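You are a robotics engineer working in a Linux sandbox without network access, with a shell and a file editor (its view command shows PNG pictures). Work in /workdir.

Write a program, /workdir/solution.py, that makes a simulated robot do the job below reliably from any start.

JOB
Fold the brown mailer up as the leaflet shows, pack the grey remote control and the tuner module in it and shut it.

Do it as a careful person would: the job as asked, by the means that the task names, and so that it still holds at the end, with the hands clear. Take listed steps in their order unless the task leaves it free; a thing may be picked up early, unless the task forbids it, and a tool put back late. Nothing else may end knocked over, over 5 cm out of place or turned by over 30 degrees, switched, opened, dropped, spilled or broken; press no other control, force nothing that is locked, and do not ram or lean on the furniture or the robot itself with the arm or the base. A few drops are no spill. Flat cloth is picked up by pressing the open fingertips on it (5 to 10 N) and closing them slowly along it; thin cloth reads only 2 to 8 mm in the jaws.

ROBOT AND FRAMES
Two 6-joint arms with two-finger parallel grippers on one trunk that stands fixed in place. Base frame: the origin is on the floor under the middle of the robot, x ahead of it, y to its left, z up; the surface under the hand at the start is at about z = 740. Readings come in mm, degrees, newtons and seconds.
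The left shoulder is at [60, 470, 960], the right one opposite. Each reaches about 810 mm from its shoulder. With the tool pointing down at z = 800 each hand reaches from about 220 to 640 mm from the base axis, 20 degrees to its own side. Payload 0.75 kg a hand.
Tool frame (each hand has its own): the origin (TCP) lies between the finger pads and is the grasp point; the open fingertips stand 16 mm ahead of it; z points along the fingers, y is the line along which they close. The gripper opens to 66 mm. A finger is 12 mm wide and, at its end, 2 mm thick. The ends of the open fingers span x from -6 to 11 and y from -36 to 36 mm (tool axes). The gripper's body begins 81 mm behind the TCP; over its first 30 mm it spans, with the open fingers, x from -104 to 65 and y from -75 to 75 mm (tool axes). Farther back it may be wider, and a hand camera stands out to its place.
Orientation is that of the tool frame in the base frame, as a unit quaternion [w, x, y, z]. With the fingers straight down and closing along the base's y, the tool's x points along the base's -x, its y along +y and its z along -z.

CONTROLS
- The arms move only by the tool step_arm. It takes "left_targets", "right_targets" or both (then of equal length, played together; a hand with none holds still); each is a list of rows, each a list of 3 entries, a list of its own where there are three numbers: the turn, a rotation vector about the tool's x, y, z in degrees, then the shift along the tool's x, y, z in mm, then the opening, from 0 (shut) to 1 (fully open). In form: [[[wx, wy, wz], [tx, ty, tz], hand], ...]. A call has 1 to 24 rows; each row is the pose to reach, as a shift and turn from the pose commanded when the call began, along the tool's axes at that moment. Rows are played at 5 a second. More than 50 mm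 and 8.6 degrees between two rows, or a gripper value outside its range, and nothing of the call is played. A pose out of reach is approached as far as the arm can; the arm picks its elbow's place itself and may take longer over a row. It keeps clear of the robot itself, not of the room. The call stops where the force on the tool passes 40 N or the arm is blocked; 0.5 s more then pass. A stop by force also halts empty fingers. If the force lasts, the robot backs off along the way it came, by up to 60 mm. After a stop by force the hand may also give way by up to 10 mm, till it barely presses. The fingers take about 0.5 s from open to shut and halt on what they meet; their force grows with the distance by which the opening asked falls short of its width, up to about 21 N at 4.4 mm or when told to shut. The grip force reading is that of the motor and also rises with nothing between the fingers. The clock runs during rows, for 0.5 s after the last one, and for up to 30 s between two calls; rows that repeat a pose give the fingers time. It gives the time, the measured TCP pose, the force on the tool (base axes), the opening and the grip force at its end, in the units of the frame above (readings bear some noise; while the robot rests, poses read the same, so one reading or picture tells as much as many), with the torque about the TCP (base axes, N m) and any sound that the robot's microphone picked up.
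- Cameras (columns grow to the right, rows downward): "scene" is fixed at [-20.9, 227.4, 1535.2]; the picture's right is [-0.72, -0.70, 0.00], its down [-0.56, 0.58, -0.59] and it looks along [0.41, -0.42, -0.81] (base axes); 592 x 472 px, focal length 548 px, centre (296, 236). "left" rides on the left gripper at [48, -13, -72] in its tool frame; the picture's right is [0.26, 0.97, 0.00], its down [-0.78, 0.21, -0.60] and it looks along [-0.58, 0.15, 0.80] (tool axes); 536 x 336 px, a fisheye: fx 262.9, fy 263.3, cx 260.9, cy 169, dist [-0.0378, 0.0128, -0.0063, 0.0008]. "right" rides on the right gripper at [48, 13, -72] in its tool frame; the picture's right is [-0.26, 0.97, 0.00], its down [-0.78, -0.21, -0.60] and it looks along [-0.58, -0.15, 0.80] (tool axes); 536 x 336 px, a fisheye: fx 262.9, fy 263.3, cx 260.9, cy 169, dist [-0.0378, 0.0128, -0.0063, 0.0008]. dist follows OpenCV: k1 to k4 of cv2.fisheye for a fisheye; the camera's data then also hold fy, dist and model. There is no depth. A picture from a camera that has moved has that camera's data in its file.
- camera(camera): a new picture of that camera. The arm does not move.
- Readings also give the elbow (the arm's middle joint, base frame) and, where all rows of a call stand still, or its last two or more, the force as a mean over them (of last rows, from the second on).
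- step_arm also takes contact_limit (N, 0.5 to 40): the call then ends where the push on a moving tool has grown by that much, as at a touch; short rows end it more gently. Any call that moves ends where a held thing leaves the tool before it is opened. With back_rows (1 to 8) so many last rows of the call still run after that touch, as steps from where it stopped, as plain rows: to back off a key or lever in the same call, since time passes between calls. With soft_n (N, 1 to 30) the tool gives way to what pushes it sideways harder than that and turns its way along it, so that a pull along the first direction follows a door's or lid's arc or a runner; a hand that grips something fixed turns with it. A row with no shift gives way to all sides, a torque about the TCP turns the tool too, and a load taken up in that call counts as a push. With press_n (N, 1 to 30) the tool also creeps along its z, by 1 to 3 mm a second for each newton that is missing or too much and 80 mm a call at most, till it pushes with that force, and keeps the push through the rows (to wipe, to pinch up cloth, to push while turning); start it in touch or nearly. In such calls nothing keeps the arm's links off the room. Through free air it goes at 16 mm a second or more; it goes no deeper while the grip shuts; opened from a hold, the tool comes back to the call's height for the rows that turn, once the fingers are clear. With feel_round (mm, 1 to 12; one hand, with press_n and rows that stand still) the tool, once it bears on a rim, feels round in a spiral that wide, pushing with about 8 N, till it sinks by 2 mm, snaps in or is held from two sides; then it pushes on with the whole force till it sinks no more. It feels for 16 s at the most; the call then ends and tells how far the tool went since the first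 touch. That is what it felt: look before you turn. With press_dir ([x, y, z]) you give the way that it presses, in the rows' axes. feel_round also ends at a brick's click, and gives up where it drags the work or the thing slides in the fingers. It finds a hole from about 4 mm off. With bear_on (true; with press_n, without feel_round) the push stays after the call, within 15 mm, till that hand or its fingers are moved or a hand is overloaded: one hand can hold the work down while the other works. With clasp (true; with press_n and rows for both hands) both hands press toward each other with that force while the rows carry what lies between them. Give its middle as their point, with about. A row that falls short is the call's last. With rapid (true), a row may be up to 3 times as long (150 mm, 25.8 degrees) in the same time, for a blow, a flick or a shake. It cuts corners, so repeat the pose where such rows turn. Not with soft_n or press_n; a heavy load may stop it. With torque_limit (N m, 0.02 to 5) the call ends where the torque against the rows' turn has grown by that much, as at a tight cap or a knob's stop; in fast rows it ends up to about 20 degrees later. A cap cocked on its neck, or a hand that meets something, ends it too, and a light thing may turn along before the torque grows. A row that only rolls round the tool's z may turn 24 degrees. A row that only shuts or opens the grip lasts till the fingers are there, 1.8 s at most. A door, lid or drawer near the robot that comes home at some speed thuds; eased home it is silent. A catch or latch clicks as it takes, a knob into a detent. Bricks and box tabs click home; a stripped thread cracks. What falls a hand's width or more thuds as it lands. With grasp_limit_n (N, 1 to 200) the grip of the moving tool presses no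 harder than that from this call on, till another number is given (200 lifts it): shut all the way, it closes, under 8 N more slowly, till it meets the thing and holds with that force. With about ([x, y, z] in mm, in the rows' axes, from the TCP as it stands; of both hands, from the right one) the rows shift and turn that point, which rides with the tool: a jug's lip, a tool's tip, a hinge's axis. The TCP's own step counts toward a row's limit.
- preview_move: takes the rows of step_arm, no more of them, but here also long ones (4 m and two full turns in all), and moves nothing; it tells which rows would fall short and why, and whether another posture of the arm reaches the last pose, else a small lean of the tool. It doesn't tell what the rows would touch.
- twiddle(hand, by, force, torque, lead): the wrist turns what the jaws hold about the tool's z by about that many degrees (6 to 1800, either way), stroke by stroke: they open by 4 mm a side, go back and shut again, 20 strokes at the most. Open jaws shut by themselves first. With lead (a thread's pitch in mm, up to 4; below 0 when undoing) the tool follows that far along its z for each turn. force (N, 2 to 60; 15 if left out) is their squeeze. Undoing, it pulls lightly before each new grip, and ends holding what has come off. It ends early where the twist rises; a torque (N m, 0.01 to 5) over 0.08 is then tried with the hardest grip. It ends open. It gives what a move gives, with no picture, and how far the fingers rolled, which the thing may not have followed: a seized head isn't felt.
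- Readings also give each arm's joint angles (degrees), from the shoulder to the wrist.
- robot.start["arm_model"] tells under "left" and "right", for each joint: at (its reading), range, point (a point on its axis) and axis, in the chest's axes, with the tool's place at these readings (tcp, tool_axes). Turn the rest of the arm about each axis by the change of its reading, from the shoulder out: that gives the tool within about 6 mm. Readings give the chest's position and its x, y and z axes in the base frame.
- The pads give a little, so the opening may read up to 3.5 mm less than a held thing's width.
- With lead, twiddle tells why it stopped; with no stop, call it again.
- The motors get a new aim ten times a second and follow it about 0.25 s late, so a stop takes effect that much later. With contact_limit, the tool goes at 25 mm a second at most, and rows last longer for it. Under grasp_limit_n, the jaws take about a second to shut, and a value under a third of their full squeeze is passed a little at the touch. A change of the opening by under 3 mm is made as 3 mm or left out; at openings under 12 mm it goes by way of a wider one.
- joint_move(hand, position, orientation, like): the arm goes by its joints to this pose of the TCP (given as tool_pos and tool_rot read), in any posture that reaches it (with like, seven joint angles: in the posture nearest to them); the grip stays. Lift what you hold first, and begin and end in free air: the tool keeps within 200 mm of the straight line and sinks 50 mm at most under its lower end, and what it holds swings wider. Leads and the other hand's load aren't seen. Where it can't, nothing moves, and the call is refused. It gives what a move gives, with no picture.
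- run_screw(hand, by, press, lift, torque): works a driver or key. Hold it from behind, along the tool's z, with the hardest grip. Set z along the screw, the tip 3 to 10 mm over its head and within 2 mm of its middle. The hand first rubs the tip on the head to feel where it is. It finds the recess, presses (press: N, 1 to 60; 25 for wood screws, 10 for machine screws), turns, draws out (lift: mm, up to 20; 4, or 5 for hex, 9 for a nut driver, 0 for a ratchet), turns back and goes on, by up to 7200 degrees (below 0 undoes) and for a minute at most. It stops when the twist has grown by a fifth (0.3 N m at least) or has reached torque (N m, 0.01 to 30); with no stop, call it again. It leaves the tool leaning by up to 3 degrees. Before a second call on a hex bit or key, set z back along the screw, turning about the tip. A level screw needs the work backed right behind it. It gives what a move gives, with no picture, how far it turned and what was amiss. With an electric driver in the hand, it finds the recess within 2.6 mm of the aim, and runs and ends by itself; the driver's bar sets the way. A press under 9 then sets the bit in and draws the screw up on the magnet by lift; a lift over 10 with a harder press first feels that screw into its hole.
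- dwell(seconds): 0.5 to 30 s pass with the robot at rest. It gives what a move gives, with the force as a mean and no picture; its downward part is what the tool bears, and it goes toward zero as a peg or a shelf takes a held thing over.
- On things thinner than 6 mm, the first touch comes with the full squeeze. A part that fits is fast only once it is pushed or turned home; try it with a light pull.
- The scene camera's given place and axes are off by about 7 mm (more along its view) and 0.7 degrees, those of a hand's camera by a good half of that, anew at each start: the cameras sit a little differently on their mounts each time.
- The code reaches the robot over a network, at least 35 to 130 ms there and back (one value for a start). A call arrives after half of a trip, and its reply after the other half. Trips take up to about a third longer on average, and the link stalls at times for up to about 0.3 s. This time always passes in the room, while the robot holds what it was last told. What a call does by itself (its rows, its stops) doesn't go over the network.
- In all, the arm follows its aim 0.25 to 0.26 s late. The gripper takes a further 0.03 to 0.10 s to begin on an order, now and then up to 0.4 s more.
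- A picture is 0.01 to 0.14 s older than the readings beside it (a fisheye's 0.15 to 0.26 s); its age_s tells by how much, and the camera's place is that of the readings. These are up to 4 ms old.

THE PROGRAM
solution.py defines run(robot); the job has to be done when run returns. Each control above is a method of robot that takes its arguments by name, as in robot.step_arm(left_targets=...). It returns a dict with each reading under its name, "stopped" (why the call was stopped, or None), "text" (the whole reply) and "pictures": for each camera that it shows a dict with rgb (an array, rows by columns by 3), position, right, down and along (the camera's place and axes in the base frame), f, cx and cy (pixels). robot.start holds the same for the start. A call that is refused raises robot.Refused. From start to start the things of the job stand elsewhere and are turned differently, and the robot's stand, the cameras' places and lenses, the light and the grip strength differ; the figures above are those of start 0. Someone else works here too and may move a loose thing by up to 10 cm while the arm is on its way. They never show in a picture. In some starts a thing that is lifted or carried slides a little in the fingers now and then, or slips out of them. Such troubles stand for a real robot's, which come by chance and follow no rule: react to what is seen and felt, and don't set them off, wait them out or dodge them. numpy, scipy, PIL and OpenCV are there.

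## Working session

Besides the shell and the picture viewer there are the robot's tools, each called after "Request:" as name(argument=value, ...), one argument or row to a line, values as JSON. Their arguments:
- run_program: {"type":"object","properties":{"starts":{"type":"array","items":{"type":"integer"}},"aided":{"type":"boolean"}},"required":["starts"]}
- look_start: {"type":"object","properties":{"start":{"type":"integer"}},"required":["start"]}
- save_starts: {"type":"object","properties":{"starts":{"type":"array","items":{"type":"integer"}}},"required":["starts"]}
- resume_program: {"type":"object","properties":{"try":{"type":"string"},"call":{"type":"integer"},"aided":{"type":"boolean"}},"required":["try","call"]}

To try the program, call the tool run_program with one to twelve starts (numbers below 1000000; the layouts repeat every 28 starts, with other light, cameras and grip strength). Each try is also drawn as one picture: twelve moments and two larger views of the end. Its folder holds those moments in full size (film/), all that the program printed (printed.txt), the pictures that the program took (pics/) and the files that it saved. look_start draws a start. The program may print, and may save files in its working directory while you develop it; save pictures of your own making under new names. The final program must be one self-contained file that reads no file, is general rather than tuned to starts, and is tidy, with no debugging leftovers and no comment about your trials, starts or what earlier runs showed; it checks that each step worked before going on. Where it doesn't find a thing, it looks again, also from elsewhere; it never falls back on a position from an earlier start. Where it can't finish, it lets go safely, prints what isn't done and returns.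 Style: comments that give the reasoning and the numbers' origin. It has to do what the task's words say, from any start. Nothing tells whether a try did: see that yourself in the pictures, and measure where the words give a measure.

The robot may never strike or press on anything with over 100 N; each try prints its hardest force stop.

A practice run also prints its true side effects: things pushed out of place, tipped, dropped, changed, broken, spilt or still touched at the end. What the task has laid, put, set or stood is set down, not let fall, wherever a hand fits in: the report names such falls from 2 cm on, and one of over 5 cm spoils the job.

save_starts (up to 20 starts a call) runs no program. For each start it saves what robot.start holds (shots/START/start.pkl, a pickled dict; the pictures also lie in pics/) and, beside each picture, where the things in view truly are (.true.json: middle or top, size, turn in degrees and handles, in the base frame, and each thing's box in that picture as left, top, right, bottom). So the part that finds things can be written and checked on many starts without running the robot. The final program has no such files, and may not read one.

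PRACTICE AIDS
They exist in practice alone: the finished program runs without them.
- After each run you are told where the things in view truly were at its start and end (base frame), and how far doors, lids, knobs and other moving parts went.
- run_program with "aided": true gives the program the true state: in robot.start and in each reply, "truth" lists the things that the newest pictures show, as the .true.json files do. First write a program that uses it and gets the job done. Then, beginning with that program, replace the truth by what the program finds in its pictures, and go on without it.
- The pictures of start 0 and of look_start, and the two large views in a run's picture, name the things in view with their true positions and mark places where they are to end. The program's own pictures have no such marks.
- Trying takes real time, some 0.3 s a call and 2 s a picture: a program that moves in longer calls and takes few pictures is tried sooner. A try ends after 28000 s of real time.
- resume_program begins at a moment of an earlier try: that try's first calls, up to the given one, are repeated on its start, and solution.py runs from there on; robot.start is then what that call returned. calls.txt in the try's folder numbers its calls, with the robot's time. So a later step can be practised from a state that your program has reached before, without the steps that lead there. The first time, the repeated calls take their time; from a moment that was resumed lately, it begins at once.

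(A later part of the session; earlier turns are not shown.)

```bash
cd /workdir && ls && wc -l src/*.py && cat mk.sh && cat src/a_head.py src/b_model.py
```

```text
__pycache__
an1.py
an2.py
an3.py
cam0.py
clear.py
dev
dq.py
dry.py
dry2.py
dv.py
fr.py
lidopt.py
lidsim.py
mk.sh
pics
pv.py
rs.sh
runs
sag.py
shots
side.py
solution.py
src
srch.py
st.py
start0
sv.py
tg.py
tg2.py
tm.py
tools.py
top.py
tr.py
v
  119 src/a_head.py
   73 src/b_model.py
  283 src/c_vision.py
  302 src/d_arms.py
  145 src/e_bench.py
  222 src/f_setup.py
  401 src/g_fold.py
  367 src/h_pack.py
  120 src/probe.py
 2032 total
#!/bin/bash
# mk.sh final | mk.sh [until] [run_dir mark]
cd /workdir; cat src/[a-h]_*.py > solution.py
[ "$1" = final ] && exit
cat src/probe.py >> solution.py
echo "UNTIL = '$1'" >> solution.py
if [ -n "$2" ]; then echo "RESUME = ('$2', '$3')" >> solution.py; grep "MARK $3 " runs/$2/say.txt; else echo "RESUME = None" >> solution.py; fi
[ -f src/extra.py ] && cat src/extra.py >> solution.py
python3 -m py_compile solution.py
"""Fold the brown mailer, pack the remote control and the tuner module, and shut the lid.

Units are mm, degrees and newtons. Poses are 4x4 matrices.

The mailer's own frame has its origin on the table under the middle of the floor panel, X toward
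the lid, Y to the left and z up. Moves are written once, for the left hand on the left side, and
mirrored for the right hand.
"""
import re
from collections import namedtuple
from contextlib import suppress

import cv2
import numpy as np
from scipy.ndimage import map_coordinates
from scipy.optimize import least_squares
from scipy.spatial.transform import Rotation

inv, norm = np.linalg.inv, np.linalg.norm
X_AXIS, Y_AXIS, Z_AXIS = np.eye(3)
TABLE = 740.0


class Trouble(Exception):
    """A move was stopped or cannot be made, or a step did not work."""


class Slipped(Trouble):
    """What the hand carried has left it."""


# ------------------------------------------------------------------------------------ geometry

def vec(*values):
    return np.array(values, float)


def cos_sin(angle):
    return np.cos(np.radians(angle)), np.sin(np.radians(angle))


def rot(axis, angle):
    """Turn about an axis (Rodrigues' formula)."""
    x, y, z = np.asarray(axis, float) / norm(axis)
    c, s = cos_sin(angle)
    K = vec((0, -z, y), (z, 0, -x), (-y, x, 0))
    return np.eye(3) + s * K + (1 - c) * K @ K


def from_rotvec(w):
    return Rotation.from_rotvec(w, degrees=True).as_matrix()


def to_rotvec(R):
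    return Rotation.from_matrix(R).as_rotvec(degrees=True)


def pose(p=(0, 0, 0), R=np.eye(3)):
    T = np.eye(4)
    T[:3, :3], T[:3, 3] = R, p
    return T


def from_six(v):
    """Pose from a shift and a rotation vector."""
    return pose(v[:3], from_rotvec(v[3:]))


def to_six(T):
    return np.r_[T[:3, 3], to_rotvec(T[:3, :3])]


def on_table(x, y, yaw):
    return pose((x, y, TABLE), rot(Z_AXIS, yaw))


def planar(v):
    """Shift in x and y, and turn about z."""
    return pose((v[0], v[1], 0), rot(Z_AXIS, v[2]))


def yaw_of(T):
    return np.degrees(np.arctan2(T[1, 0], T[0, 0]))


def apply(T, points):
    return np.asarray(points, float) @ T[:3, :3].T + T[:3, 3]


def turn_about(point, axis, angle):
    R = rot(axis, angle)
    return pose(vec(*point) - R @ vec(*point), R)


def blend(T0, T1, share):
    return T0 @ from_six(share * to_six(inv(T0) @ T1))


def gap(T0, T1):
    """Distance and angle between two poses."""
    d = to_six(inv(T0) @ T1)
    return norm(d[:3]), norm(d[3:])


def aim(heading, pitch, roll=0.0):
    """Tool axes for fingers that point along a heading and by pitch below level.

    With roll 0 the jaws are level and the hand's camera is underneath.
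    """
    return rot(Z_AXIS, heading) @ rot(Y_AXIS, 90 + pitch) @ rot(Z_AXIS, roll)


def dense(corners, step):
    """Points round a polygon, at most step apart."""
    corners = np.asarray(corners, float)
    return np.concatenate([np.linspace(a, b, int(norm(b - a) / step) + 1, endpoint=False)
                           for a, b in zip(corners, np.roll(corners, -1, 0))])


# ---------------------------------------------------------------------------- mailer and goods

CARD = 2.8                      # thickness of the corrugated card
HALF = CARD / 2
# Creases of the flat blank, as measured on it, in the mailer's frame.
WALL_X, LID_X, TUCK_X, END_X = 56.4, 117.6, 227.2, 282.0
EAR_Y, SIDE_Y, WING_Y = 90.0, 93.3, 82.4


def blank_panels():
    """name: (parent, a point on its crease, the crease's axis, outline); parents come first."""
    def both_sides(half):
        return half + [(x, -y) for x, y in reversed(half)]

    def both_ends(half):
        return half + [(-x, y) for x, y in reversed(half)]

    front = [(-107.5, .1), (-108.8, 5), (-112.5, 8.7), (-117.5, 10), (-117.5, EAR_Y), (-WALL_X, EAR_Y)]
    tuck = [(TUCK_X, 78.5), (260, 78.5), (268.4, 76.8), (275.6, 72), (280.3, 65), (END_X, 56.5)]
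    ear = [(60.5, EAR_Y), (60.5, 140), (63, 143), (99.5, 143), (113.3, 118.5), (115.3, EAR_Y)]
    inner = [(54, 161.2), (51, 221), (40, 221), (38, 224), (21, 224), (19, 221)]
    wing = [(120.7, WING_Y), (122.3, 92), (127.5, 103.5), (136.5, 114), (149.5, 125), (166, 135),
            (202.5, 135), (220.5, WING_Y)]
    panels = {
        'floor': (None, None, None, both_sides([(-WALL_X, SIDE_Y), (WALL_X, SIDE_Y)])),
        'front': ('floor', (-WALL_X, 0, 0), Y_AXIS, both_sides(front)),
        'back': ('floor', (WALL_X, 0, 0), -Y_AXIS, both_sides([(WALL_X, EAR_Y), (LID_X, EAR_Y)])),
        'lid': ('back', (LID_X, 0, 0), -Y_AXIS, both_sides([(LID_X, WING_Y), (TUCK_X, WING_Y)])),
        'tuck': ('lid', (TUCK_X, 0, 0), -Y_AXIS, both_sides(tuck))}
    for side, sign in (('left', 1), ('right', -1)):
        for name, parent, crease, outline in (
                ('front ear', 'front', EAR_Y, [(-x, y) for x, y in ear]),
                ('back ear', 'back', EAR_Y, ear),
                ('outer', 'floor', SIDE_Y, both_ends([(58, SIDE_Y), (58, 154.4)])),
                ('top', f'{side} outer', 154.4, both_ends([(54, 154.4), (54, 161.2)])),
                ('inner', f'{side} top', 161.2, both_ends(inner)),
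                ('wing', 'lid', WING_Y, wing)):
            panels[f'{side} {name}'] = (parent, (0, sign * crease, 0), sign * X_AXIS,
                                        [(x, sign * y) for x, y in outline])
    return panels


PANELS = blank_panels()
RIMS = {name: dense(panel[3], 4) for name, panel in PANELS.items()}
# Width, length and height; the tuner's plug, 12 mm long, is left out.
GOODS = {'tuner module': (40, 68, 17), 'remote control': (42, 132, 17)}


def panel_frames(angles):
    """Where each panel's middle plane goes, in the mailer's frame, at these crease angles."""
    frames = {'floor': pose((0, 0, HALF))}
    for name, (parent, point, axis, _) in PANELS.items():
        if parent:
            frames[name] = frames[parent] @ turn_about(point, axis, angles.get(name, 0.0))
    return frames


def mailer_faces(B, angles):
    """Both faces of every panel, as polygons in the room, for a mailer at pose B."""
    frames = panel_frames(angles)
    return [apply(B @ frames[name], np.c_[rim, np.full(len(rim), z)])
            for name, rim in RIMS.items() for z in (-HALF, HALF)]


def block_faces(T, size):
    """Faces of a block that stands at pose T with its width along x."""
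    w, l, h = size[0] / 2, size[1] / 2, size[2]
    ring = [(w, l), (-w, l), (-w, -l), (w, -l)]
    faces = [[(*c, z) for c in ring] for z in (0, h)]
    faces += [[(*a, 0), (*b, 0), (*b, h), (*a, h)] for a, b in zip(ring, ring[1:] + ring[:1])]
    return [apply(T, dense(face, 3)) for face in faces]
```

```bash
cd /workdir && cat src/c_vision.py
```

```text
# -------------------------------------------------------------------------------------- vision

def ramp(value, zero, one):
    return np.clip((value - zero) / (one - zero), 0, 1).astype(np.float32)


def sample(image, uv):
    return map_coordinates(image, [uv[..., 1], uv[..., 0]], order=1)


def stated_pose(picture):
    """A camera's pose as the picture gives it (its axes are rounded, hence the SVD)."""
    U, _, V = np.linalg.svd(np.c_[picture['right'], picture['down'], picture['along']])
    return pose(picture['position'], U @ V)


class View:
    """A picture, its camera's pose, and how much each pixel looks like card, mat or grey."""

    def __init__(self, picture, camera, fingers=()):
        self.picture, self.camera = picture, camera
        self.shape = picture['rgb'].shape[:2]
        # Ratios of the channels do not change with shade. The green mat is in every picture and
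        # serves as the white balance: its log ratios are taken to be -0.19 and 0.19.
        rgb = cv2.GaussianBlur(picture['rgb'].astype(np.float32), (0, 0), .8) + 4
        red, yellow = np.log(rgb[..., 0] / rgb[..., 1]), np.log(rgb[..., 1] / rgb[..., 2])
        light = rgb.max(-1)
        green = (red < -.1) & (yellow > .03) & (light > 40)
        mat_light = 100.0
        if green.sum() > 1500:
            red -= np.median(red[green]) + .19
            yellow -= np.median(yellow[green]) - .19
            mat_light = np.median(light[green])
        # Then grey things lie near (0.04, 0.02) and card near (0.15, 0.26). In a bright picture card
        # clips in red, and then in green; what is lost is put back along the line between those two.
        yellow *= 1 + .6 * ramp(rgb[..., 1], 250, 258)
        red += ramp(rgb[..., 0], 243, 255) * np.maximum(.04 + .45 * yellow - red, 0)
        brown = .4 * red + .9 * yellow
        # The corners of a fisheye's picture are black, and the fingers hide a part.
        seen = cv2.circle(np.zeros(self.shape, np.uint8), (int(picture['cx']), int(picture['cy'])),
                          int(1.05 * picture['f']), 1, -1)
        for finger in fingers:
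            cv2.fillConvexPoly(seen, cv2.convexHull(self.lens(finger).astype(np.int32)), 0)
        self.seen = cv2.erode(seen, np.ones((7, 7), np.uint8)).astype(np.float32)
        # Very dark pixels have no hue to speak of, nor have those burnt out by a glint.
        hued = ramp(light, 25, 45) * ramp(rgb.min(-1), 245, 215) * self.seen
        self.mat = ramp(red, 0, -.09) * ramp(light / mat_light, 2.1, 1.7) * hued
        self.green = self.mat * ramp(yellow, -.05, .05)
        self.card = ramp(brown, .11, .18) * ramp(red, 0, .06) * hued        # the bare table counts too
        self.ground = np.maximum(self.mat, self.card)
        self.grey = (self.seen - self.ground) * ramp(light / mat_light, .75, 1.05)
        self.card_only = self.card - np.maximum(self.mat, self.grey)
        self.warmth = rgb @ np.float32((2, -1, -1))

    def lens(self, points):
        """Pixels of points given in the camera's axes."""
        p = self.picture
        side = np.hypot(points[..., 0], points[..., 1]) + 1e-9
        if 'dist' in p:
            angle = np.minimum(np.arctan2(side, points[..., 2]), 1.6)
            scale = angle * np.polyval([*p['dist'][::-1], 1], angle ** 2) / side
        else:
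            scale = 1 / np.maximum(points[..., 2], 1)
        return points[..., :2] * scale[..., None] * (p['f'], p.get('fy', p['f'])) + (p['cx'], p['cy'])

    def project(self, points):
        return self.lens(apply(inv(self.camera), points))

    def cover(self, polygons):
        """Mask of the pixels that polygons (in pixels) cover."""
        mask = np.zeros(self.shape, np.uint8)
        for polygon in polygons:
            cv2.fillPoly(mask, [np.round(polygon * 16).astype(np.int32)], 1, shift=4)
        return mask


class Plan:
    """A grid over the part of the table that the arms reach, to look at pictures from above."""
    CELL = 3.0
    X0, Y0 = 120.0, -620.0
    X, Y = np.meshgrid(np.arange(X0, 800, CELL), np.arange(Y0, 560, CELL))

    @classmethod
    def of(cls, view, image, height):
        points = np.stack([cls.X, cls.Y, np.full(cls.X.shape, TABLE + height)], -1)
        return sample(image, view.project(points)).astype(np.float32)

    @classmethod
    def mean(cls, views, layer, height):
        """A layer, averaged over the views that show each cell; 0 where none does."""
        return (sum(cls.of(view, layer(view), height) for view in views)
                / np.maximum(sum(cls.of(view, view.seen, height) for view in views), 1))

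    @classmethod
    def cover(cls, polygons, grow=0):
        mask = np.zeros(cls.X.shape, np.uint8)
        for polygon in polygons:
            cv2.fillPoly(mask, [np.round((polygon[:, :2] - (cls.X0, cls.Y0)) / cls.CELL).astype(np.int32)], 1)
        return cls.grown(mask, grow)

    @classmethod
    def grown(cls, mask, by):
        return cv2.distanceTransform((mask == 0).astype(np.uint8), cv2.DIST_L2, 5) * cls.CELL <= by

    @classmethod
    def filled(cls, mask, by):
        """The mask without its holes and notches of up to that radius."""
        return ~cls.grown(~cls.grown(mask, by), by)

    @classmethod
    def search(cls, evidence, polygons, yaws, rim, allowed=True):
        """Best place of a flat shape: the evidence is to be 1 within it and -1 in a band round it.

        rim gives the band's inner and outer distance. Returns a score of at most 1, and the pose.
        """
        n = int((max(norm(p[:, :2], axis=1).max() for p in polygons) + rim[1]) / cls.CELL) + 1
        best = (-1.0, None)
        for yaw in yaws:
            shape = np.zeros((2 * n + 1, 2 * n + 1), np.uint8)
            for p in polygons:
                cv2.fillPoly(shape, [np.round((p @ rot(Z_AXIS, yaw).T)[:, :2] / cls.CELL + n).astype(np.int32)], 1)
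            band = cls.grown(shape, rim[1]) & ~cls.grown(shape, rim[0])
            kernel = np.float32(shape / shape.sum() - band / band.sum()) / 2
            score = cv2.filter2D(evidence, -1, kernel, borderType=cv2.BORDER_CONSTANT) * allowed
            at = np.unravel_index(score.argmax(), score.shape)
            if score[at] > best[0]:
                best = (float(score[at]), on_table(cls.X[at], cls.Y[at], yaw))
        return best


def find_blank(view):
    """Score and rough pose of the flat blank; hidden parts count neither for nor against it."""
    evidence = Plan.of(view, view.card - view.mat, CARD)
    return Plan.search(evidence, mailer_faces(np.eye(4), {})[::2], range(-180, 180, 5), (0, 25))


def match_outline(view, polygons, inside, outside, contrast, reach):
    """Pair the silhouette of polygons (in pixels) with steps from inside to outside in the picture.

    Returns the indices of the paired points, their outward normals, their distances from the
    step, and how many silhouette points were in view.
    """
    mask = view.cover(polygons).astype(np.float32)
    uv = np.concatenate(polygons)
    along = np.concatenate([np.roll(p, -1, 0) - np.roll(p, 1, 0) for p in polygons])
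    normal = along[:, ::-1] * (1, -1) / (norm(along, axis=1, keepdims=True) + 1e-9)
    normal *= np.where(sample(mask, uv + 2 * normal) > .5, -1, 1)[:, None]
    keep = (sample(view.seen, uv + 3 * normal) > .9) & (sample(view.seen, uv - 3 * normal) > .9)
    keep &= (sample(mask, uv - 1.5 * normal) > .9) & (sample(mask, uv - 3 * normal) > .9)
    keep &= (sample(mask, uv + 1.3 * normal) < .3) & (sample(mask, uv + 4 * normal) < .1)
    index = np.flatnonzero(keep)
    offsets = np.arange(-reach, reach + .1, .5)
    line = uv[index, None] + normal[index, None] * np.arange(-reach - 3, reach + 3.1, .5)[:, None]
    a, b, c = (sample(image, line) for image in (inside, outside, contrast))
    n = len(offsets)
    step = (a[:, :n] + a[:, 2:n + 2]) * (b[:, 10:n + 10] + b[:, 12:]) / 4
    slope = c[:, 4:n + 4] - c[:, 8:n + 8]
    best = np.argmax(step * slope * np.exp(-(offsets / reach) ** 2), 1).clip(1, n - 2)
    rows = np.arange(len(index))
    before, peak, after = (slope[rows, best + k] for k in (-1, 0, 1))
    distance = offsets[best] + (.25 * (before - after) / np.minimum(before - 2 * peak + after, -1e-6)).clip(-.5, .5)
    good = (step[rows, best] > .4) & (peak > 0)
    return index[good], normal[index[good]], distance[good], len(index)


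class Fit:
    """Bends a model onto its silhouette in a picture (robust Gauss-Newton with a prior).

    model(x) gives polygons in the camera's axes; sigma is how far each x may be from zero;
    reaches are the search distances, in pixels, of the rounds.
    """

    def __init__(self, view, model, sigma, evidence, reaches):
        sigma = np.asarray(sigma, float)
        self.x, self.count, self.share, self.error = np.zeros(len(sigma)), 0, 0.0, np.inf
        for reach in reaches:
            polygons = [view.lens(p) for p in model(self.x)]
            index, normal, distance, in_view = match_outline(view, polygons, *evidence, reach)
            if len(index) < 12:
                self.count = 0
                return
            uv = np.concatenate(polygons)[index]
            J = np.stack([((view.lens(np.concatenate(model(self.x + d))[index]) - uv) * normal).sum(1) / .05
                          for d in .05 * np.eye(len(sigma))], 1)
            # Neighbouring points err together, so each counts as if it were several times worse.
            scale, step = max(reach / 5, .6), np.zeros(len(sigma))
            for _ in range(8):
                weight = 1 / (1 + ((J @ step - distance) / scale) ** 2) / (2 * scale) ** 2
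                self.information = J.T * weight @ J
                step = np.linalg.solve(self.information + np.diag(sigma ** -2),
                                       J.T @ (weight * distance) - self.x / sigma ** 2)
            self.x = self.x + step
            miss = abs(J @ step - distance)
            self.count, self.error = int((miss < 1.5).sum()), float(np.median(miss))
            self.share = self.count / in_view

    def spread(self):
        """How uncertain each x is from the picture alone."""
        return np.sqrt(np.diag(inv(self.information + 1e-4 * np.eye(len(self.x)))))


def card_evidence(view):
    return view.card, np.maximum(view.mat, view.grey), view.warmth


def fit_camera(view, B, rough):
    """Where the camera truly is, from the outline of the flat blank at B."""
    faces = mailer_faces(B, {})
    camera = view.camera
    if rough:
        # An uncalibrated hand is up to 6 degrees and 25 mm off, which looks like 10 degrees.
        points = np.stack([Plan.X, Plan.Y, np.full(Plan.X.shape, TABLE + CARD)], -1)
        blank = Plan.cover(faces)
        inner, outer = blank & Plan.grown(~blank, 12), Plan.grown(blank, 12) & ~blank
        sign = np.r_[np.ones(inner.sum()), -np.ones(outer.sum())][::7]
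        points = apply(inv(camera), np.r_[points[inner], points[outer]][::7])
        evidence = view.card - view.mat
        tilts = np.arange(-12, 12.1, 1.5)
        turns = [from_rotvec((a, b, c)) for a in tilts for b in tilts for c in (-6, -3, 0, 3, 6)]
        camera = camera @ pose(R=max(turns, key=lambda R: sample(evidence, view.lens(points @ R)) @ sign))

    def model(x):
        to_camera = inv(camera @ from_six(x))
        return [apply(to_camera, face) for face in faces]

    fit = Fit(view, model, (20, 20, 20, 6, 6, 6), card_evidence(view), (18, 12, 8, 5, 3, 3))
    return camera @ from_six(fit.x), fit


def overlap(view, B, angles):
    """Pixels of card, less those of anything else, within the mailer's silhouette."""
    mask = view.cover([view.project(face) for face in mailer_faces(B, angles)[::2]])
    return (mask * view.card_only).sum()


def scan_crease(view, B, angles, name, choices):
    """The best of these angles for a crease; a slight pull toward the expected one settles ties."""
    return float(max(choices, key=lambda a: overlap(view, B, {**angles, name: a}) - abs(a - angles.get(name, 0))))


def scan_place(view, B, angles):
    """The best pose for a mailer that may have been moved by 10 cm."""
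    shifts = range(-112, 113, 16)
    return max((B @ planar((x, y, yaw)) for x in shifts for y in shifts for yaw in range(-20, 21, 10)),
               key=lambda T: overlap(view, T, angles))


def fit_mailer(view, B, angles, loose, reach=20):
    """Pose and crease angles of the mailer, starting from B and angles.

    loose tells for each crease that may have turned by how many degrees.
    """
    names = list(loose)

    def state(x):
        return B @ planar(x), {**angles, **{n: angles.get(n, 0.0) + d for n, d in zip(names, x[3:])}}

    def model(x):
        T, turned = state(x)
        return mailer_faces(inv(view.camera) @ T, turned)

    reaches = [r for r in (20, 14, 9, 6, 4, 3, 3) if r <= reach]
    fit = Fit(view, model, [10, 10, 4, *loose.values()], card_evidence(view), reaches)
    return *state(fit.x), fit


def find_block(views, size, allowed, level=0.0):
    """Score and rough pose of a colourless block that lies within the allowed cells of the plan."""
    evidence = Plan.mean(views, lambda view: view.seen - 2 * view.ground, level + size[2])
    # The band begins 8 mm out, because a side of the block shows beside its top.
    return Plan.search(evidence, block_faces(np.eye(4), size)[:1], range(0, 180, 6), (8, 20), allowed)


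def fit_block(view, T, size):
    """A colourless block's pose from its outline, starting from T."""
    faces = block_faces(np.eye(4), size)

    def model(x):
        # Blur lets the ground's colour eat into the block, so it may look a little smaller.
        return [apply(inv(view.camera) @ T @ planar(x), face * (1 + x[3] / size[0], 1 + x[4] / size[1], 1)) for face in faces]

    fit = Fit(view, model, (8, 8, 6, 2, 3), (view.seen - view.ground, view.ground, -view.ground), (12, 8, 5, 4))
    return T @ planar(fit.x), fit
```

```bash
cd /workdir && cat src/d_arms.py src/e_bench.py
```

```text
# ---------------------------------------------------------------------------------------- arms

# The links after each of the six moving joints, from the robot's arm model, and the joints' ranges
# (the wrist is kept on one side of straight, so that it never has to flip).
LINKS = vec((0, 0, 0), (59.4, 0, 299.9), (0, 0, 300), (0, 0, 0), (0, 0, 0), (0, 0, 199.8))
JOINT_MIN, JOINT_MAX = vec(-175, -104, 2, -175, 6, -175), vec(175, 70, 178, 175, 126, 175)
# Identified for these arms: degrees by which friction makes a joint trail its command, degrees by
# which it hangs under it for each N m of the arm's weight, and N m per degree with which it pulls.
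JOINT_LAG = vec(.2, .6, .42, .2, .23, .2)
JOINT_SAG = vec(0, .13, .145, .6, .35, 0)
JOINT_STIFFNESS = vec(.75, 4.7, 4, .19, .7, .19)
# Likely sizes of the errors in the readings: joint zeros, the shoulder's place and tilt, the
# camera's place and tilt on the hand, and each joint's sag in degrees per N m.
ERROR_SIZES = vec(.7, .7, .7, 3, 3, 3, 8, 8, 8, .6, .6, .6, 3, 3, 6, .4, .4, .4, .01, .1, .15, .6, .4, .01)
OPEN = 66.0
TIP = vec(2, 0, 16.5)           # where the shut fingertips meet, in the tool's axes
# Corners of a finger up to its widest part; y is counted outward from its pad.
FINGER = vec(*[(x, y, z) for xs, ys, z in (((-3, 8), (0, 2), 16.5), ((-17, 19), (4, 20), -20),
                                           ((-25, 26), (6, 25), -42)) for x in xs for y in ys])

# What a hand is to do: its true pose, its opening (0 to 1) and the force that it is to exert.
Row = namedtuple('Row', 'pose grip force', defaults=(np.zeros(3),))
# A row as the motors get it: the joint angles, their lead over friction, and the pose to command.
Order = namedtuple('Order', 'row joints lead command')


def joint_margin(q):
    return -180.0 if q is None else float(min((q - JOINT_MIN).min(), (JOINT_MAX - q).min()))


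class Arm:
    """One arm: its kinematics, the errors of its readings, and its last order."""

    def __init__(self, name, sign, reply):
        self.name, self.sign = name, sign
        self.mirror = np.diag((1.0, sign, 1.0))
        self.shoulder = vec(60, 470 * sign, 960)
        self.axes = [-sign * Z_AXIS, Y_AXIS, Y_AXIS, -sign * Z_AXIS, Y_AXIS, -sign * Z_AXIS]
        camera_axes = vec((.256 * sign, -.775, -.577), (.967, .206 * sign, .153 * sign), (0, -.597, .802))
        self.mount = pose((48, -12.8 * sign, -71.7), Rotation.from_matrix(camera_axes).as_matrix())
        self.errors = np.zeros(len(ERROR_SIZES))
        self.load = None        # the name of the good in the hand
        self.read(reply)
        self.stand(self.width / OPEN)

    def read(self, reply):
        self.joints = np.delete(reply[f'{self.name}_joint angles'], 2)      # the third is fixed
        turn = Rotation.from_quat(np.roll(reply[f'{self.name}_tool_rot'], -1))
        self.reading = pose(reply[f'{self.name}_tool_pos'], turn.as_matrix())
        self.width = reply[f'{self.name}_grip_width']

    def stand(self, grip):
        """At the start and after a stop, the robot's command is only roughly known: it is near the reading."""
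        self.order = Order(Row(self.tool(), min(grip, 1.0)), self.joints, np.zeros(6), self.reading)
        self.command_known = False

    @property
    def row(self):
        return self.order.row

    def chain(self, q):
        """The tool's pose at these joint angles, and a point on and the way of each joint's axis."""
        p, R, points, axes = self.shoulder, np.eye(3), [], []
        for angle, axis, link in zip(q, self.axes, LINKS):
            points.append(p)
            axes.append(R @ axis)
            R = R @ rot(axis, angle)
            p = p + R @ link
        return pose(p, R), np.array(points), np.array(axes)

    def solve(self, T):
        """Joint angles for a pose as it would read, or None if it is too far away."""
        wrist = T[:3, 3] - T[:3, :3] @ LINKS[5] - self.shoulder
        upper, fore, offset = norm(LINKS[1]), norm(LINKS[2]), np.arctan2(LINKS[1][0], LINKS[1][2])
        c = (wrist @ wrist - upper ** 2 - fore ** 2) / (2 * upper * fore)
        if abs(c) > 1:
            return None
        bend = np.arccos(c)
        lift = np.arctan2(norm(wrist[:2]), wrist[2]) - np.arctan2(fore * np.sin(bend), upper + fore * c)
        swing = np.arctan2(wrist[1], wrist[0])
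        M = (rot(Z_AXIS, np.degrees(swing)) @ rot(Y_AXIS, np.degrees(lift + bend))).T @ T[:3, :3]
        return np.degrees([-self.sign * swing, lift - offset, bend + offset,
                           -self.sign * np.arctan2(M[1, 2], M[0, 2]), np.arccos(M[2, 2].clip(-1, 1)),
                           -self.sign * np.arctan2(M[2, 1], -M[2, 0])])

    def weights(self, q):
        """N m that the upper arm, forearm and hand (0.8, 0.75 and 0.9 kg) put on each joint."""
        T, points, axes = self.chain(q)
        masses = ((1, .8, (points[1] + points[2]) / 2), (2, .75, .55 * points[2] + .45 * points[3]),
                  (4, .9, points[3] + 90 * T[:3, 2]))
        return sum(kg * 9.81e-3 * np.cross(middle - points, axes)[:, 2] * (np.arange(6) <= last)
                   for last, kg, middle in masses)

    def true_pose(self, q, errors, weights):
        """Where the tool is when the joints read q."""
        shoulder = pose(self.shoulder) @ from_six(errors[6:12]) @ pose(-self.shoulder)
        return shoulder @ self.chain(q + errors[:6] + weights * errors[18:])[0]

    def pose_at(self, q):
        return self.true_pose(q, self.errors, self.weights(q))

    def tool(self):
        """Where the tool is now. The pose reading is finer than the joint readings."""
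        q = self.solve(self.reading)
        return self.pose_at(self.joints if q is None else q)

    def joints_for(self, T):
        """Joint readings at which the tool truly has pose T, or None."""
        guess = T
        for _ in range(3):
            q = self.solve(guess)
            if q is None:
                return None
            guess = guess @ inv(self.pose_at(q)) @ T
        return self.solve(guess)

    def margin(self, T):
        """Degrees left to the nearest joint limit at pose T; negative if it is out of reach."""
        return joint_margin(self.joints_for(T))

    def next_order(self, last, row):
        """The order that brings the tool from the last one to a row.

        The joints are springs, so the command has to lie beyond the wanted pose: by their friction
        in the way they last moved, and by as much as they give under the wanted force and the weight.
        """
        q = self.joints_for(row.pose)
        if joint_margin(q) < 1 or abs(q - last.joints).max() > 100:
            raise Trouble(f'the {self.name} hand cannot reach {row.pose[:3, 3].round()}')
        lead = np.clip(last.lead + 4 * (q - last.joints), -JOINT_LAG, JOINT_LAG)
        T, points, axes = self.chain(q)
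        give = np.cross(axes, apply(T, TIP) - points) @ row.force / 1000 / JOINT_STIFFNESS
        return Order(row, q, lead, self.chain(q + lead + give - JOINT_SAG * self.weights(q))[0])

    def line(self, rows, mm=30, deg=6):
        """Rows in straight lines through the given ones, at most mm and deg apart."""
        path, start = [], self.row.pose
        for row in rows:
            distance, angle = gap(start, row.pose)
            n = int(max(distance / mm, angle / deg)) + 1
            path += [row._replace(pose=blend(start, row.pose, k / n)) for k in range(1, n + 1)]
            start = row.pose
        return path

    def swing(self, row):
        """Rows to a far pose with all joints turning evenly, which keeps them within their ranges."""
        start, end = self.order.joints, self.joints_for(row.pose)
        if joint_margin(end) < 1:
            raise Trouble(f'the {self.name} hand cannot reach {row.pose[:3, 3].round()}')
        shares = np.linspace(0, 1, int(abs(end - start).max() / 3) + 2)
        poses = [self.pose_at(start + s * (end - start)) for s in shares]
        steps = np.cumsum([0] + [max(gap(a, b) / vec(30, 6)) + 1e-6 for a, b in zip(poses, poses[1:])])
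        shares = np.interp(np.linspace(0, steps[-1], int(steps[-1]) + 2)[1:], steps, shares)
        return [row._replace(pose=self.pose_at(start + s * (end - start))) for s in shares]


class Rig:
    """Moves both arms and takes pictures."""

    def __init__(self, robot):
        self.robot = robot
        self.arms = self.left, self.right = Arm('left', 1, robot.start), Arm('right', -1, robot.start)
        self.movers, self.clicks = [], 0

    def other(self, arm):
        return self.right if arm is self.left else self.left

    @staticmethod
    def orders_for(paths):
        """Orders for paths played together, with rows put in between where a step is too long."""
        orders = {arm: [arm.order] for arm in paths}
        for i in range(max(map(len, paths.values()))):
            moves = {arm: (orders[arm][-1], arm.next_order(orders[arm][-1], path[min(i, len(path) - 1)]))
                     for arm, path in paths.items()}
            # The robot takes up to 50 mm and 8.6 degrees a row.
            n = 1 + int(max(max(*gap(a.command, b.command) / vec(42, 7.8), abs(b.joints - a.joints).max() / 14)
                            for a, b in moves.values()))
            for arm, (a, b) in moves.items():
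                for share in np.arange(1, n) / n:
                    row = Row(blend(a.row.pose, b.row.pose, share), b.row.grip,
                              a.row.force + share * (b.row.force - a.row.force))
                    orders[arm].append(arm.next_order(orders[arm][-1], row))
                orders[arm].append(arm.next_order(orders[arm][-1], b.row) if n > 1 else b)
        return {arm: path[1:] for arm, path in orders.items()}

    def play(self, paths, **options):
        """Play rows for one hand or both. Nothing moves unless all of them are within reach."""
        orders, stops = self.orders_for(paths), 0
        self.movers = list(paths)
        while all(orders.values()):
            targets = {}
            for arm, path in orders.items():
                steps = [to_six(inv(arm.order.command) @ order.command).tolist() for order in path[:24]]
                targets[f'{arm.name}_targets'] = [[s[3:], s[:3], float(o.row.grip)] for s, o in zip(steps, path)]
            reply = self.robot.step_arm(**targets, **options)
            self.clicks += str(reply.get('heard')).count('click')
            for arm in self.arms:
                arm.read(reply)
            if reply['stopped']:
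                stops += 1
                orders = self.after_stop(reply['stopped'], orders, stops)
                continue
            for arm, path in orders.items():
                arm.order, orders[arm] = path[:24][-1], path[24:]
            if any('out of reach' in key for key in reply):
                for arm in orders:
                    arm.stand(arm.row.grip)
                raise Trouble('the robot would not go all the way')

    def after_stop(self, why, orders, stops):
        """Orders for the rest of a move that was cut short, if it is safe to go on.

        That is so when card has slid out of the jaws, or when the other hand, which only holds the
        mailer down, felt a jolt. Any stop ends that hand's push, so the push is taken up again.
        """
        row, hand = re.search(r'row (\d+)', why), re.search(r'\((left|right) hand', why)
        done = int(row[1]) if row else 1
        holders = [arm for arm in self.arms if arm not in orders]
        harmless = stops < 4 and ('left the tool' in why or hand and hand[1] in [arm.name for arm in holders])
        slipped = 'left the tool' in why and any(arm.load for arm in orders)
        orders = {arm: path[min(done, len(path)) - 1:] for arm, path in orders.items()}
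        wanted = {**{arm: arm.order for arm in holders}, **{arm: path[0] for arm, path in orders.items()}}
        for arm, order in wanted.items():
            arm.stand(order.row.grip)
        for arm in wanted if harmless and not slipped else holders:
            self.pin_command(arm, wanted[arm])
        if slipped or not harmless:
            raise (Slipped if slipped else Trouble)(why)
        return self.orders_for({arm: [order.row for order in path] for arm, path in orders.items()})

    def pin_command(self, arm, order):
        """step_arm only takes steps from a command that it does not tell; joint_move sets it outright."""
        if arm.command_known:
            return
        turn = np.roll(Rotation.from_matrix(order.command[:3, :3]).as_quat(), 1)
        try:
            reply = self.robot.joint_move(hand=arm.name, position=order.command[:3, 3].tolist(),
                                          orientation=turn.tolist(), like=np.insert(arm.joints, 2, 0).tolist())
        except self.robot.Refused:
            return      # the next far move tries again
        for each in self.arms:
            each.read(reply)
            if reply['stopped']:
                each.stand(each.row.grip)
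        if not reply['stopped']:
            arm.order, arm.command_known = order, True

    def trace(self, arm, rows, **options):
        self.play({arm: list(rows)}, **options)

    def go(self, arm, *rows, mm=30, deg=6, wait=0, **options):
        """Straight lines through rows, then wait so many rows for the arm or the fingers."""
        self.trace(arm, arm.line(rows, mm, deg) + [rows[-1]] * wait, **options)

    def travel(self, arm, row, wait=0):
        """A far move through free air."""
        self.trace(arm, arm.swing(row) + [row] * wait)
        self.pin_command(arm, arm.order)

    def grip(self, arm, opening, **options):
        """Move only the fingers; three rows give them their half second."""
        self.trace(arm, [arm.row._replace(grip=opening)] * 3, **options)

    def press(self, arm, *forces):
        """Push down with these forces, one a row."""
        self.trace(arm, [arm.row._replace(force=-force * Z_AXIS) for force in forces])

    def rise(self, arm, height, **options):
        self.go(arm, Row(pose(height * Z_AXIS) @ arm.row.pose, arm.row.grip), **options)

    def back_out(self, arm):
        """Let go and get clear from wherever a move ended: back along the tapered fingers, then up."""
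        grip = min((arm.width + 16) / OPEN, 1.0)
        self.trace(arm, [Row(arm.tool(), grip)] * 3, grasp_limit_n=200)
        for way in (-arm.row.pose[:3, 2], Z_AXIS):
            rows = []
            for distance in range(12, 85, 12):
                T = pose(distance * way) @ arm.row.pose
                if T[2, 3] > TABLE + 250 or arm.margin(T) < 3:
                    break
                rows.append(Row(T, grip))
            if rows:
                self.trace(arm, rows)

    def park(self, *arms):
        """Open hands, pointing down, high up and 330 mm to their own side."""
        self.play({arm: arm.swing(Row(pose((330, 330 * arm.sign, 1000), aim(-20 * arm.sign, 90)), 1.0))
                   for arm in arms})
        for arm in arms:
            self.pin_command(arm, arm.order)

    def look(self, arm=None):
        """A view from a hand's camera, or from the scene camera."""
        name = arm.name if arm else 'scene'
        picture = self.robot.camera(camera=name)['pictures'][name]
        if not arm:
            return View(picture, stated_pose(picture))
        arm.reading = stated_pose(picture) @ inv(arm.mount)
        mount = arm.mount @ from_six(arm.errors[12:18])
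        fingers = [apply(inv(mount), (FINGER + (0, arm.width / 2, 0)) * (1, side, 1)) for side in (1, -1)]
        return View(picture, arm.tool() @ mount, fingers)


# --------------------------------------------------------------------- keeping track of the mailer

# Hand poses for pictures: the fingertips' x, y and z from the mailer, heading, pitch and roll.
# Two show the whole mailer. Calibration takes poses like those of the work, because the errors
# of the readings change with the posture.
ABOVE, ASIDE = (-70, 60, 200, -15, 88, 0), (-40, 150, 190, -60, 80, 0)
FIRST_SIGHTS = ((0, 90, 200, -20, 90, 0), (20, 70, 140, -40, 75, 70), (0, 150, 130, -90, 60, 0),
                (60, 120, 120, -100, 65, -70))
CLOSE_SIGHTS = (ABOVE, (-60, 100, 100, -20, 70, 30), (0, 20, 100, -60, 60, 90), (0, 150, 100, -90, 60, 0),
                (60, 120, 100, -110, 60, -70), (60, 80, 110, -70, 85, -80), (0, 20, 100, -60, 60, -90), ASIDE)

# A picture of the flat blank: the joint readings, the camera's pose from the blank, how well that
# is known, and the number of the place where the blank lay.
Sighting = namedtuple('Sighting', 'arm joints weights camera sureness place')


class Bench(Rig):
    """The robot, and what it knows of the mailer: its pose B and its crease angles."""

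    def __init__(self, robot):
        super().__init__(robot)
        self.B, self.angles = None, dict.fromkeys(list(PANELS)[1:], 0.0)
        self.doubts = {}        # crease: the angles to try for it in the next survey
        self.locked = set()     # the names of the sides whose tabs are home
        self.sightings, self.places = [], []
        self.goods = {}         # name: pose, while it lies on the table
        self.mat = self.area = self.room = self.left_edge = self.home = None        # see map_table

    def at(self, arm, point, R, grip=0.0, finger=0, force=(0, 0, 0)):
        """The row that puts the fingertips at a point; all in the mailer's frame, mirrored for the right hand.

        With finger 1 or -1 it is the tip of the finger on that side of the tool's y.
        """
        R = arm.mirror @ R @ arm.mirror
        tip = TIP + finger * arm.sign * grip * OPEN / 2 * Y_AXIS
        return Row(self.B @ pose(arm.mirror @ point - R @ tip, R), grip, self.B[:3, :3] @ arm.mirror @ force)

    def tip(self, arm):
        """Where the fingertips are, in the terms of at()."""
        return arm.mirror @ apply(inv(self.B) @ arm.tool(), TIP)

    def find_blank(self):
        """Roughly; the scene camera is asked first, as it is less far off than the hands."""
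        for height in (0, 90):
            self.play({arm: arm.swing(Row(pose((330, (330 - height) * arm.sign, 1000 + height),
                                               aim(-20 * arm.sign, 90)), 1.0)) for arm in self.arms})
            for arm in (None, *self.arms):
                score, self.B = find_blank(self.look(arm))
                if score > .55:
                    return
        raise Trouble('the flat mailer was not found')

    def calibrate(self, sights):
        """Learn the errors of both arms' readings from pictures of the flat blank.

        The left hand looks first and last, so if someone moves the blank meanwhile, the pictures
        disagree. Then they are dropped and taken again.
        """
        for _ in range(3):
            before = len(self.sightings), [arm.errors for arm in self.arms]
            self.places.append(self.B)
            if all(self.sight_blank(arm, some) for arm, some in
                   ((self.left, sights), (self.right, sights), (self.left, sights[:1]))):
                return
            del self.sightings[before[0]:], self.places[-1]
            self.left.errors, self.right.errors = before[1]
            self.find_blank()
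        raise Trouble('the arms could not be calibrated on the blank')

    def sight_blank(self, arm, sights):
        """Take pictures from these poses; tells whether most were good and agree with all before."""
        good, misfit = 0, 0.0
        for x, y, z, heading, pitch, roll in sights:
            R = arm.mirror @ aim(heading, pitch, roll) @ arm.mirror
            poses = [pose(self.B[:3, 3] + arm.mirror @ (x, y + nearer, z) - R @ TIP, R) for nearer in (0, 40, 80, 120)]
            self.travel(arm, Row(max(poses, key=lambda T: min(arm.margin(T), 10)), 1.0), wait=1)
            camera, fit = fit_camera(self.look(arm), self.B, sum(s.arm is arm for s in self.sightings) < 3)
            if fit.count > 60 and fit.share > .6:
                # Beside the picture's own error there is play in the joints: 0.4 mm and 0.12 degrees.
                spread = inv(fit.information) + np.diag(np.repeat((.4, .12), 3) ** 2)
                q = arm.solve(arm.reading)
                self.sightings.append(Sighting(arm, q, arm.weights(q), inv(self.B) @ camera,
                                               np.linalg.cholesky(inv(spread)).T, len(self.places) - 1))
                good, misfit = good + 1, self.fit_errors()
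        self.park(arm)
        return good > len(sights) / 2 and misfit < 6

    def fit_errors(self):
        """Fit the errors and the blank's places to all sightings; returns the worst one's misfit."""
        n = len(ERROR_SIZES)

        def unpack(x):
            return ({self.left: x[:n], self.right: x[n:2 * n]},
                    [B @ planar(d) for B, d in zip(self.places, x[2 * n:].reshape(-1, 3))])

        def misfits(x):
            errors, places = unpack(x * sizes)
            return np.concatenate([x] + [
                s.sureness @ to_six(inv(places[s.place] @ s.camera) @ s.arm.true_pose(s.joints, errors[s.arm], s.weights)
                                    @ s.arm.mount @ from_six(errors[s.arm][12:18])) for s in self.sightings])

        sizes = np.r_[ERROR_SIZES, ERROR_SIZES, (40, 40, 6) * len(self.places)]
        start = np.r_[self.left.errors, self.right.errors, (0, 0, 0) * len(self.places)] / sizes
        result = least_squares(misfits, start, loss='soft_l1', f_scale=2, max_nfev=8)
        errors, self.places = unpack(result.x * sizes)
        self.B = self.places[-1]
        for arm in self.arms:
            arm.errors = errors[arm]
            arm.order = arm.order._replace(row=arm.row._replace(pose=arm.pose_at(arm.order.joints)))
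        return norm(result.fun[len(sizes):].reshape(-1, 6), axis=1).max() / np.sqrt(6)

    def expect(self, name, angle, most=100):
        """A crease is being worked: it should come to rest at this angle, but may be anywhere up to most."""
        self.angles[name], self.doubts[name] = angle, np.linspace(0, most, 13)

    def survey(self, arm, sights=(ABOVE, ASIDE)):
        """Measure the mailer's pose and creases anew, from the first of these poses that shows it well."""
        for x, y, z, *angles in sights:
            self.travel(arm, self.at(arm, (x, y, z), aim(*angles), 1.0), wait=1)
            view = self.look(arm)
            if self.measure(view, self.B) or self.measure(view, scan_place(view, self.B, self.angles)):
                return view
        raise Trouble('the mailer does not look as it should')

    def measure(self, view, B):
        """Fit the mailer to a view, and keep the result if most of the silhouette agrees."""
        # A crease that has not been worked springs back flat; a worked one may rest some degrees off.
        loose = {name: 5 if abs(angle) > 5 else 1 for name, angle in self.angles.items()}
        angles = self.angles
        for _ in range(2):
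            for name, choices in self.doubts.items():
                angles = {**angles, name: scan_crease(view, B, angles, name, choices)}
                loose[name] = 8
            B, angles, fit = fit_mailer(view, B, angles, loose)
        if fit.count < 60 or fit.share < .5:
            return False
        self.B, self.angles = B, {name: angle if loose[name] > 1 else 0.0 for name, angle in angles.items()}
        self.doubts = {}
        return True

    def is_near(self, goal, mm, deg):
        distance, angle = gap(self.B, goal)
        return distance < mm and angle < deg
```

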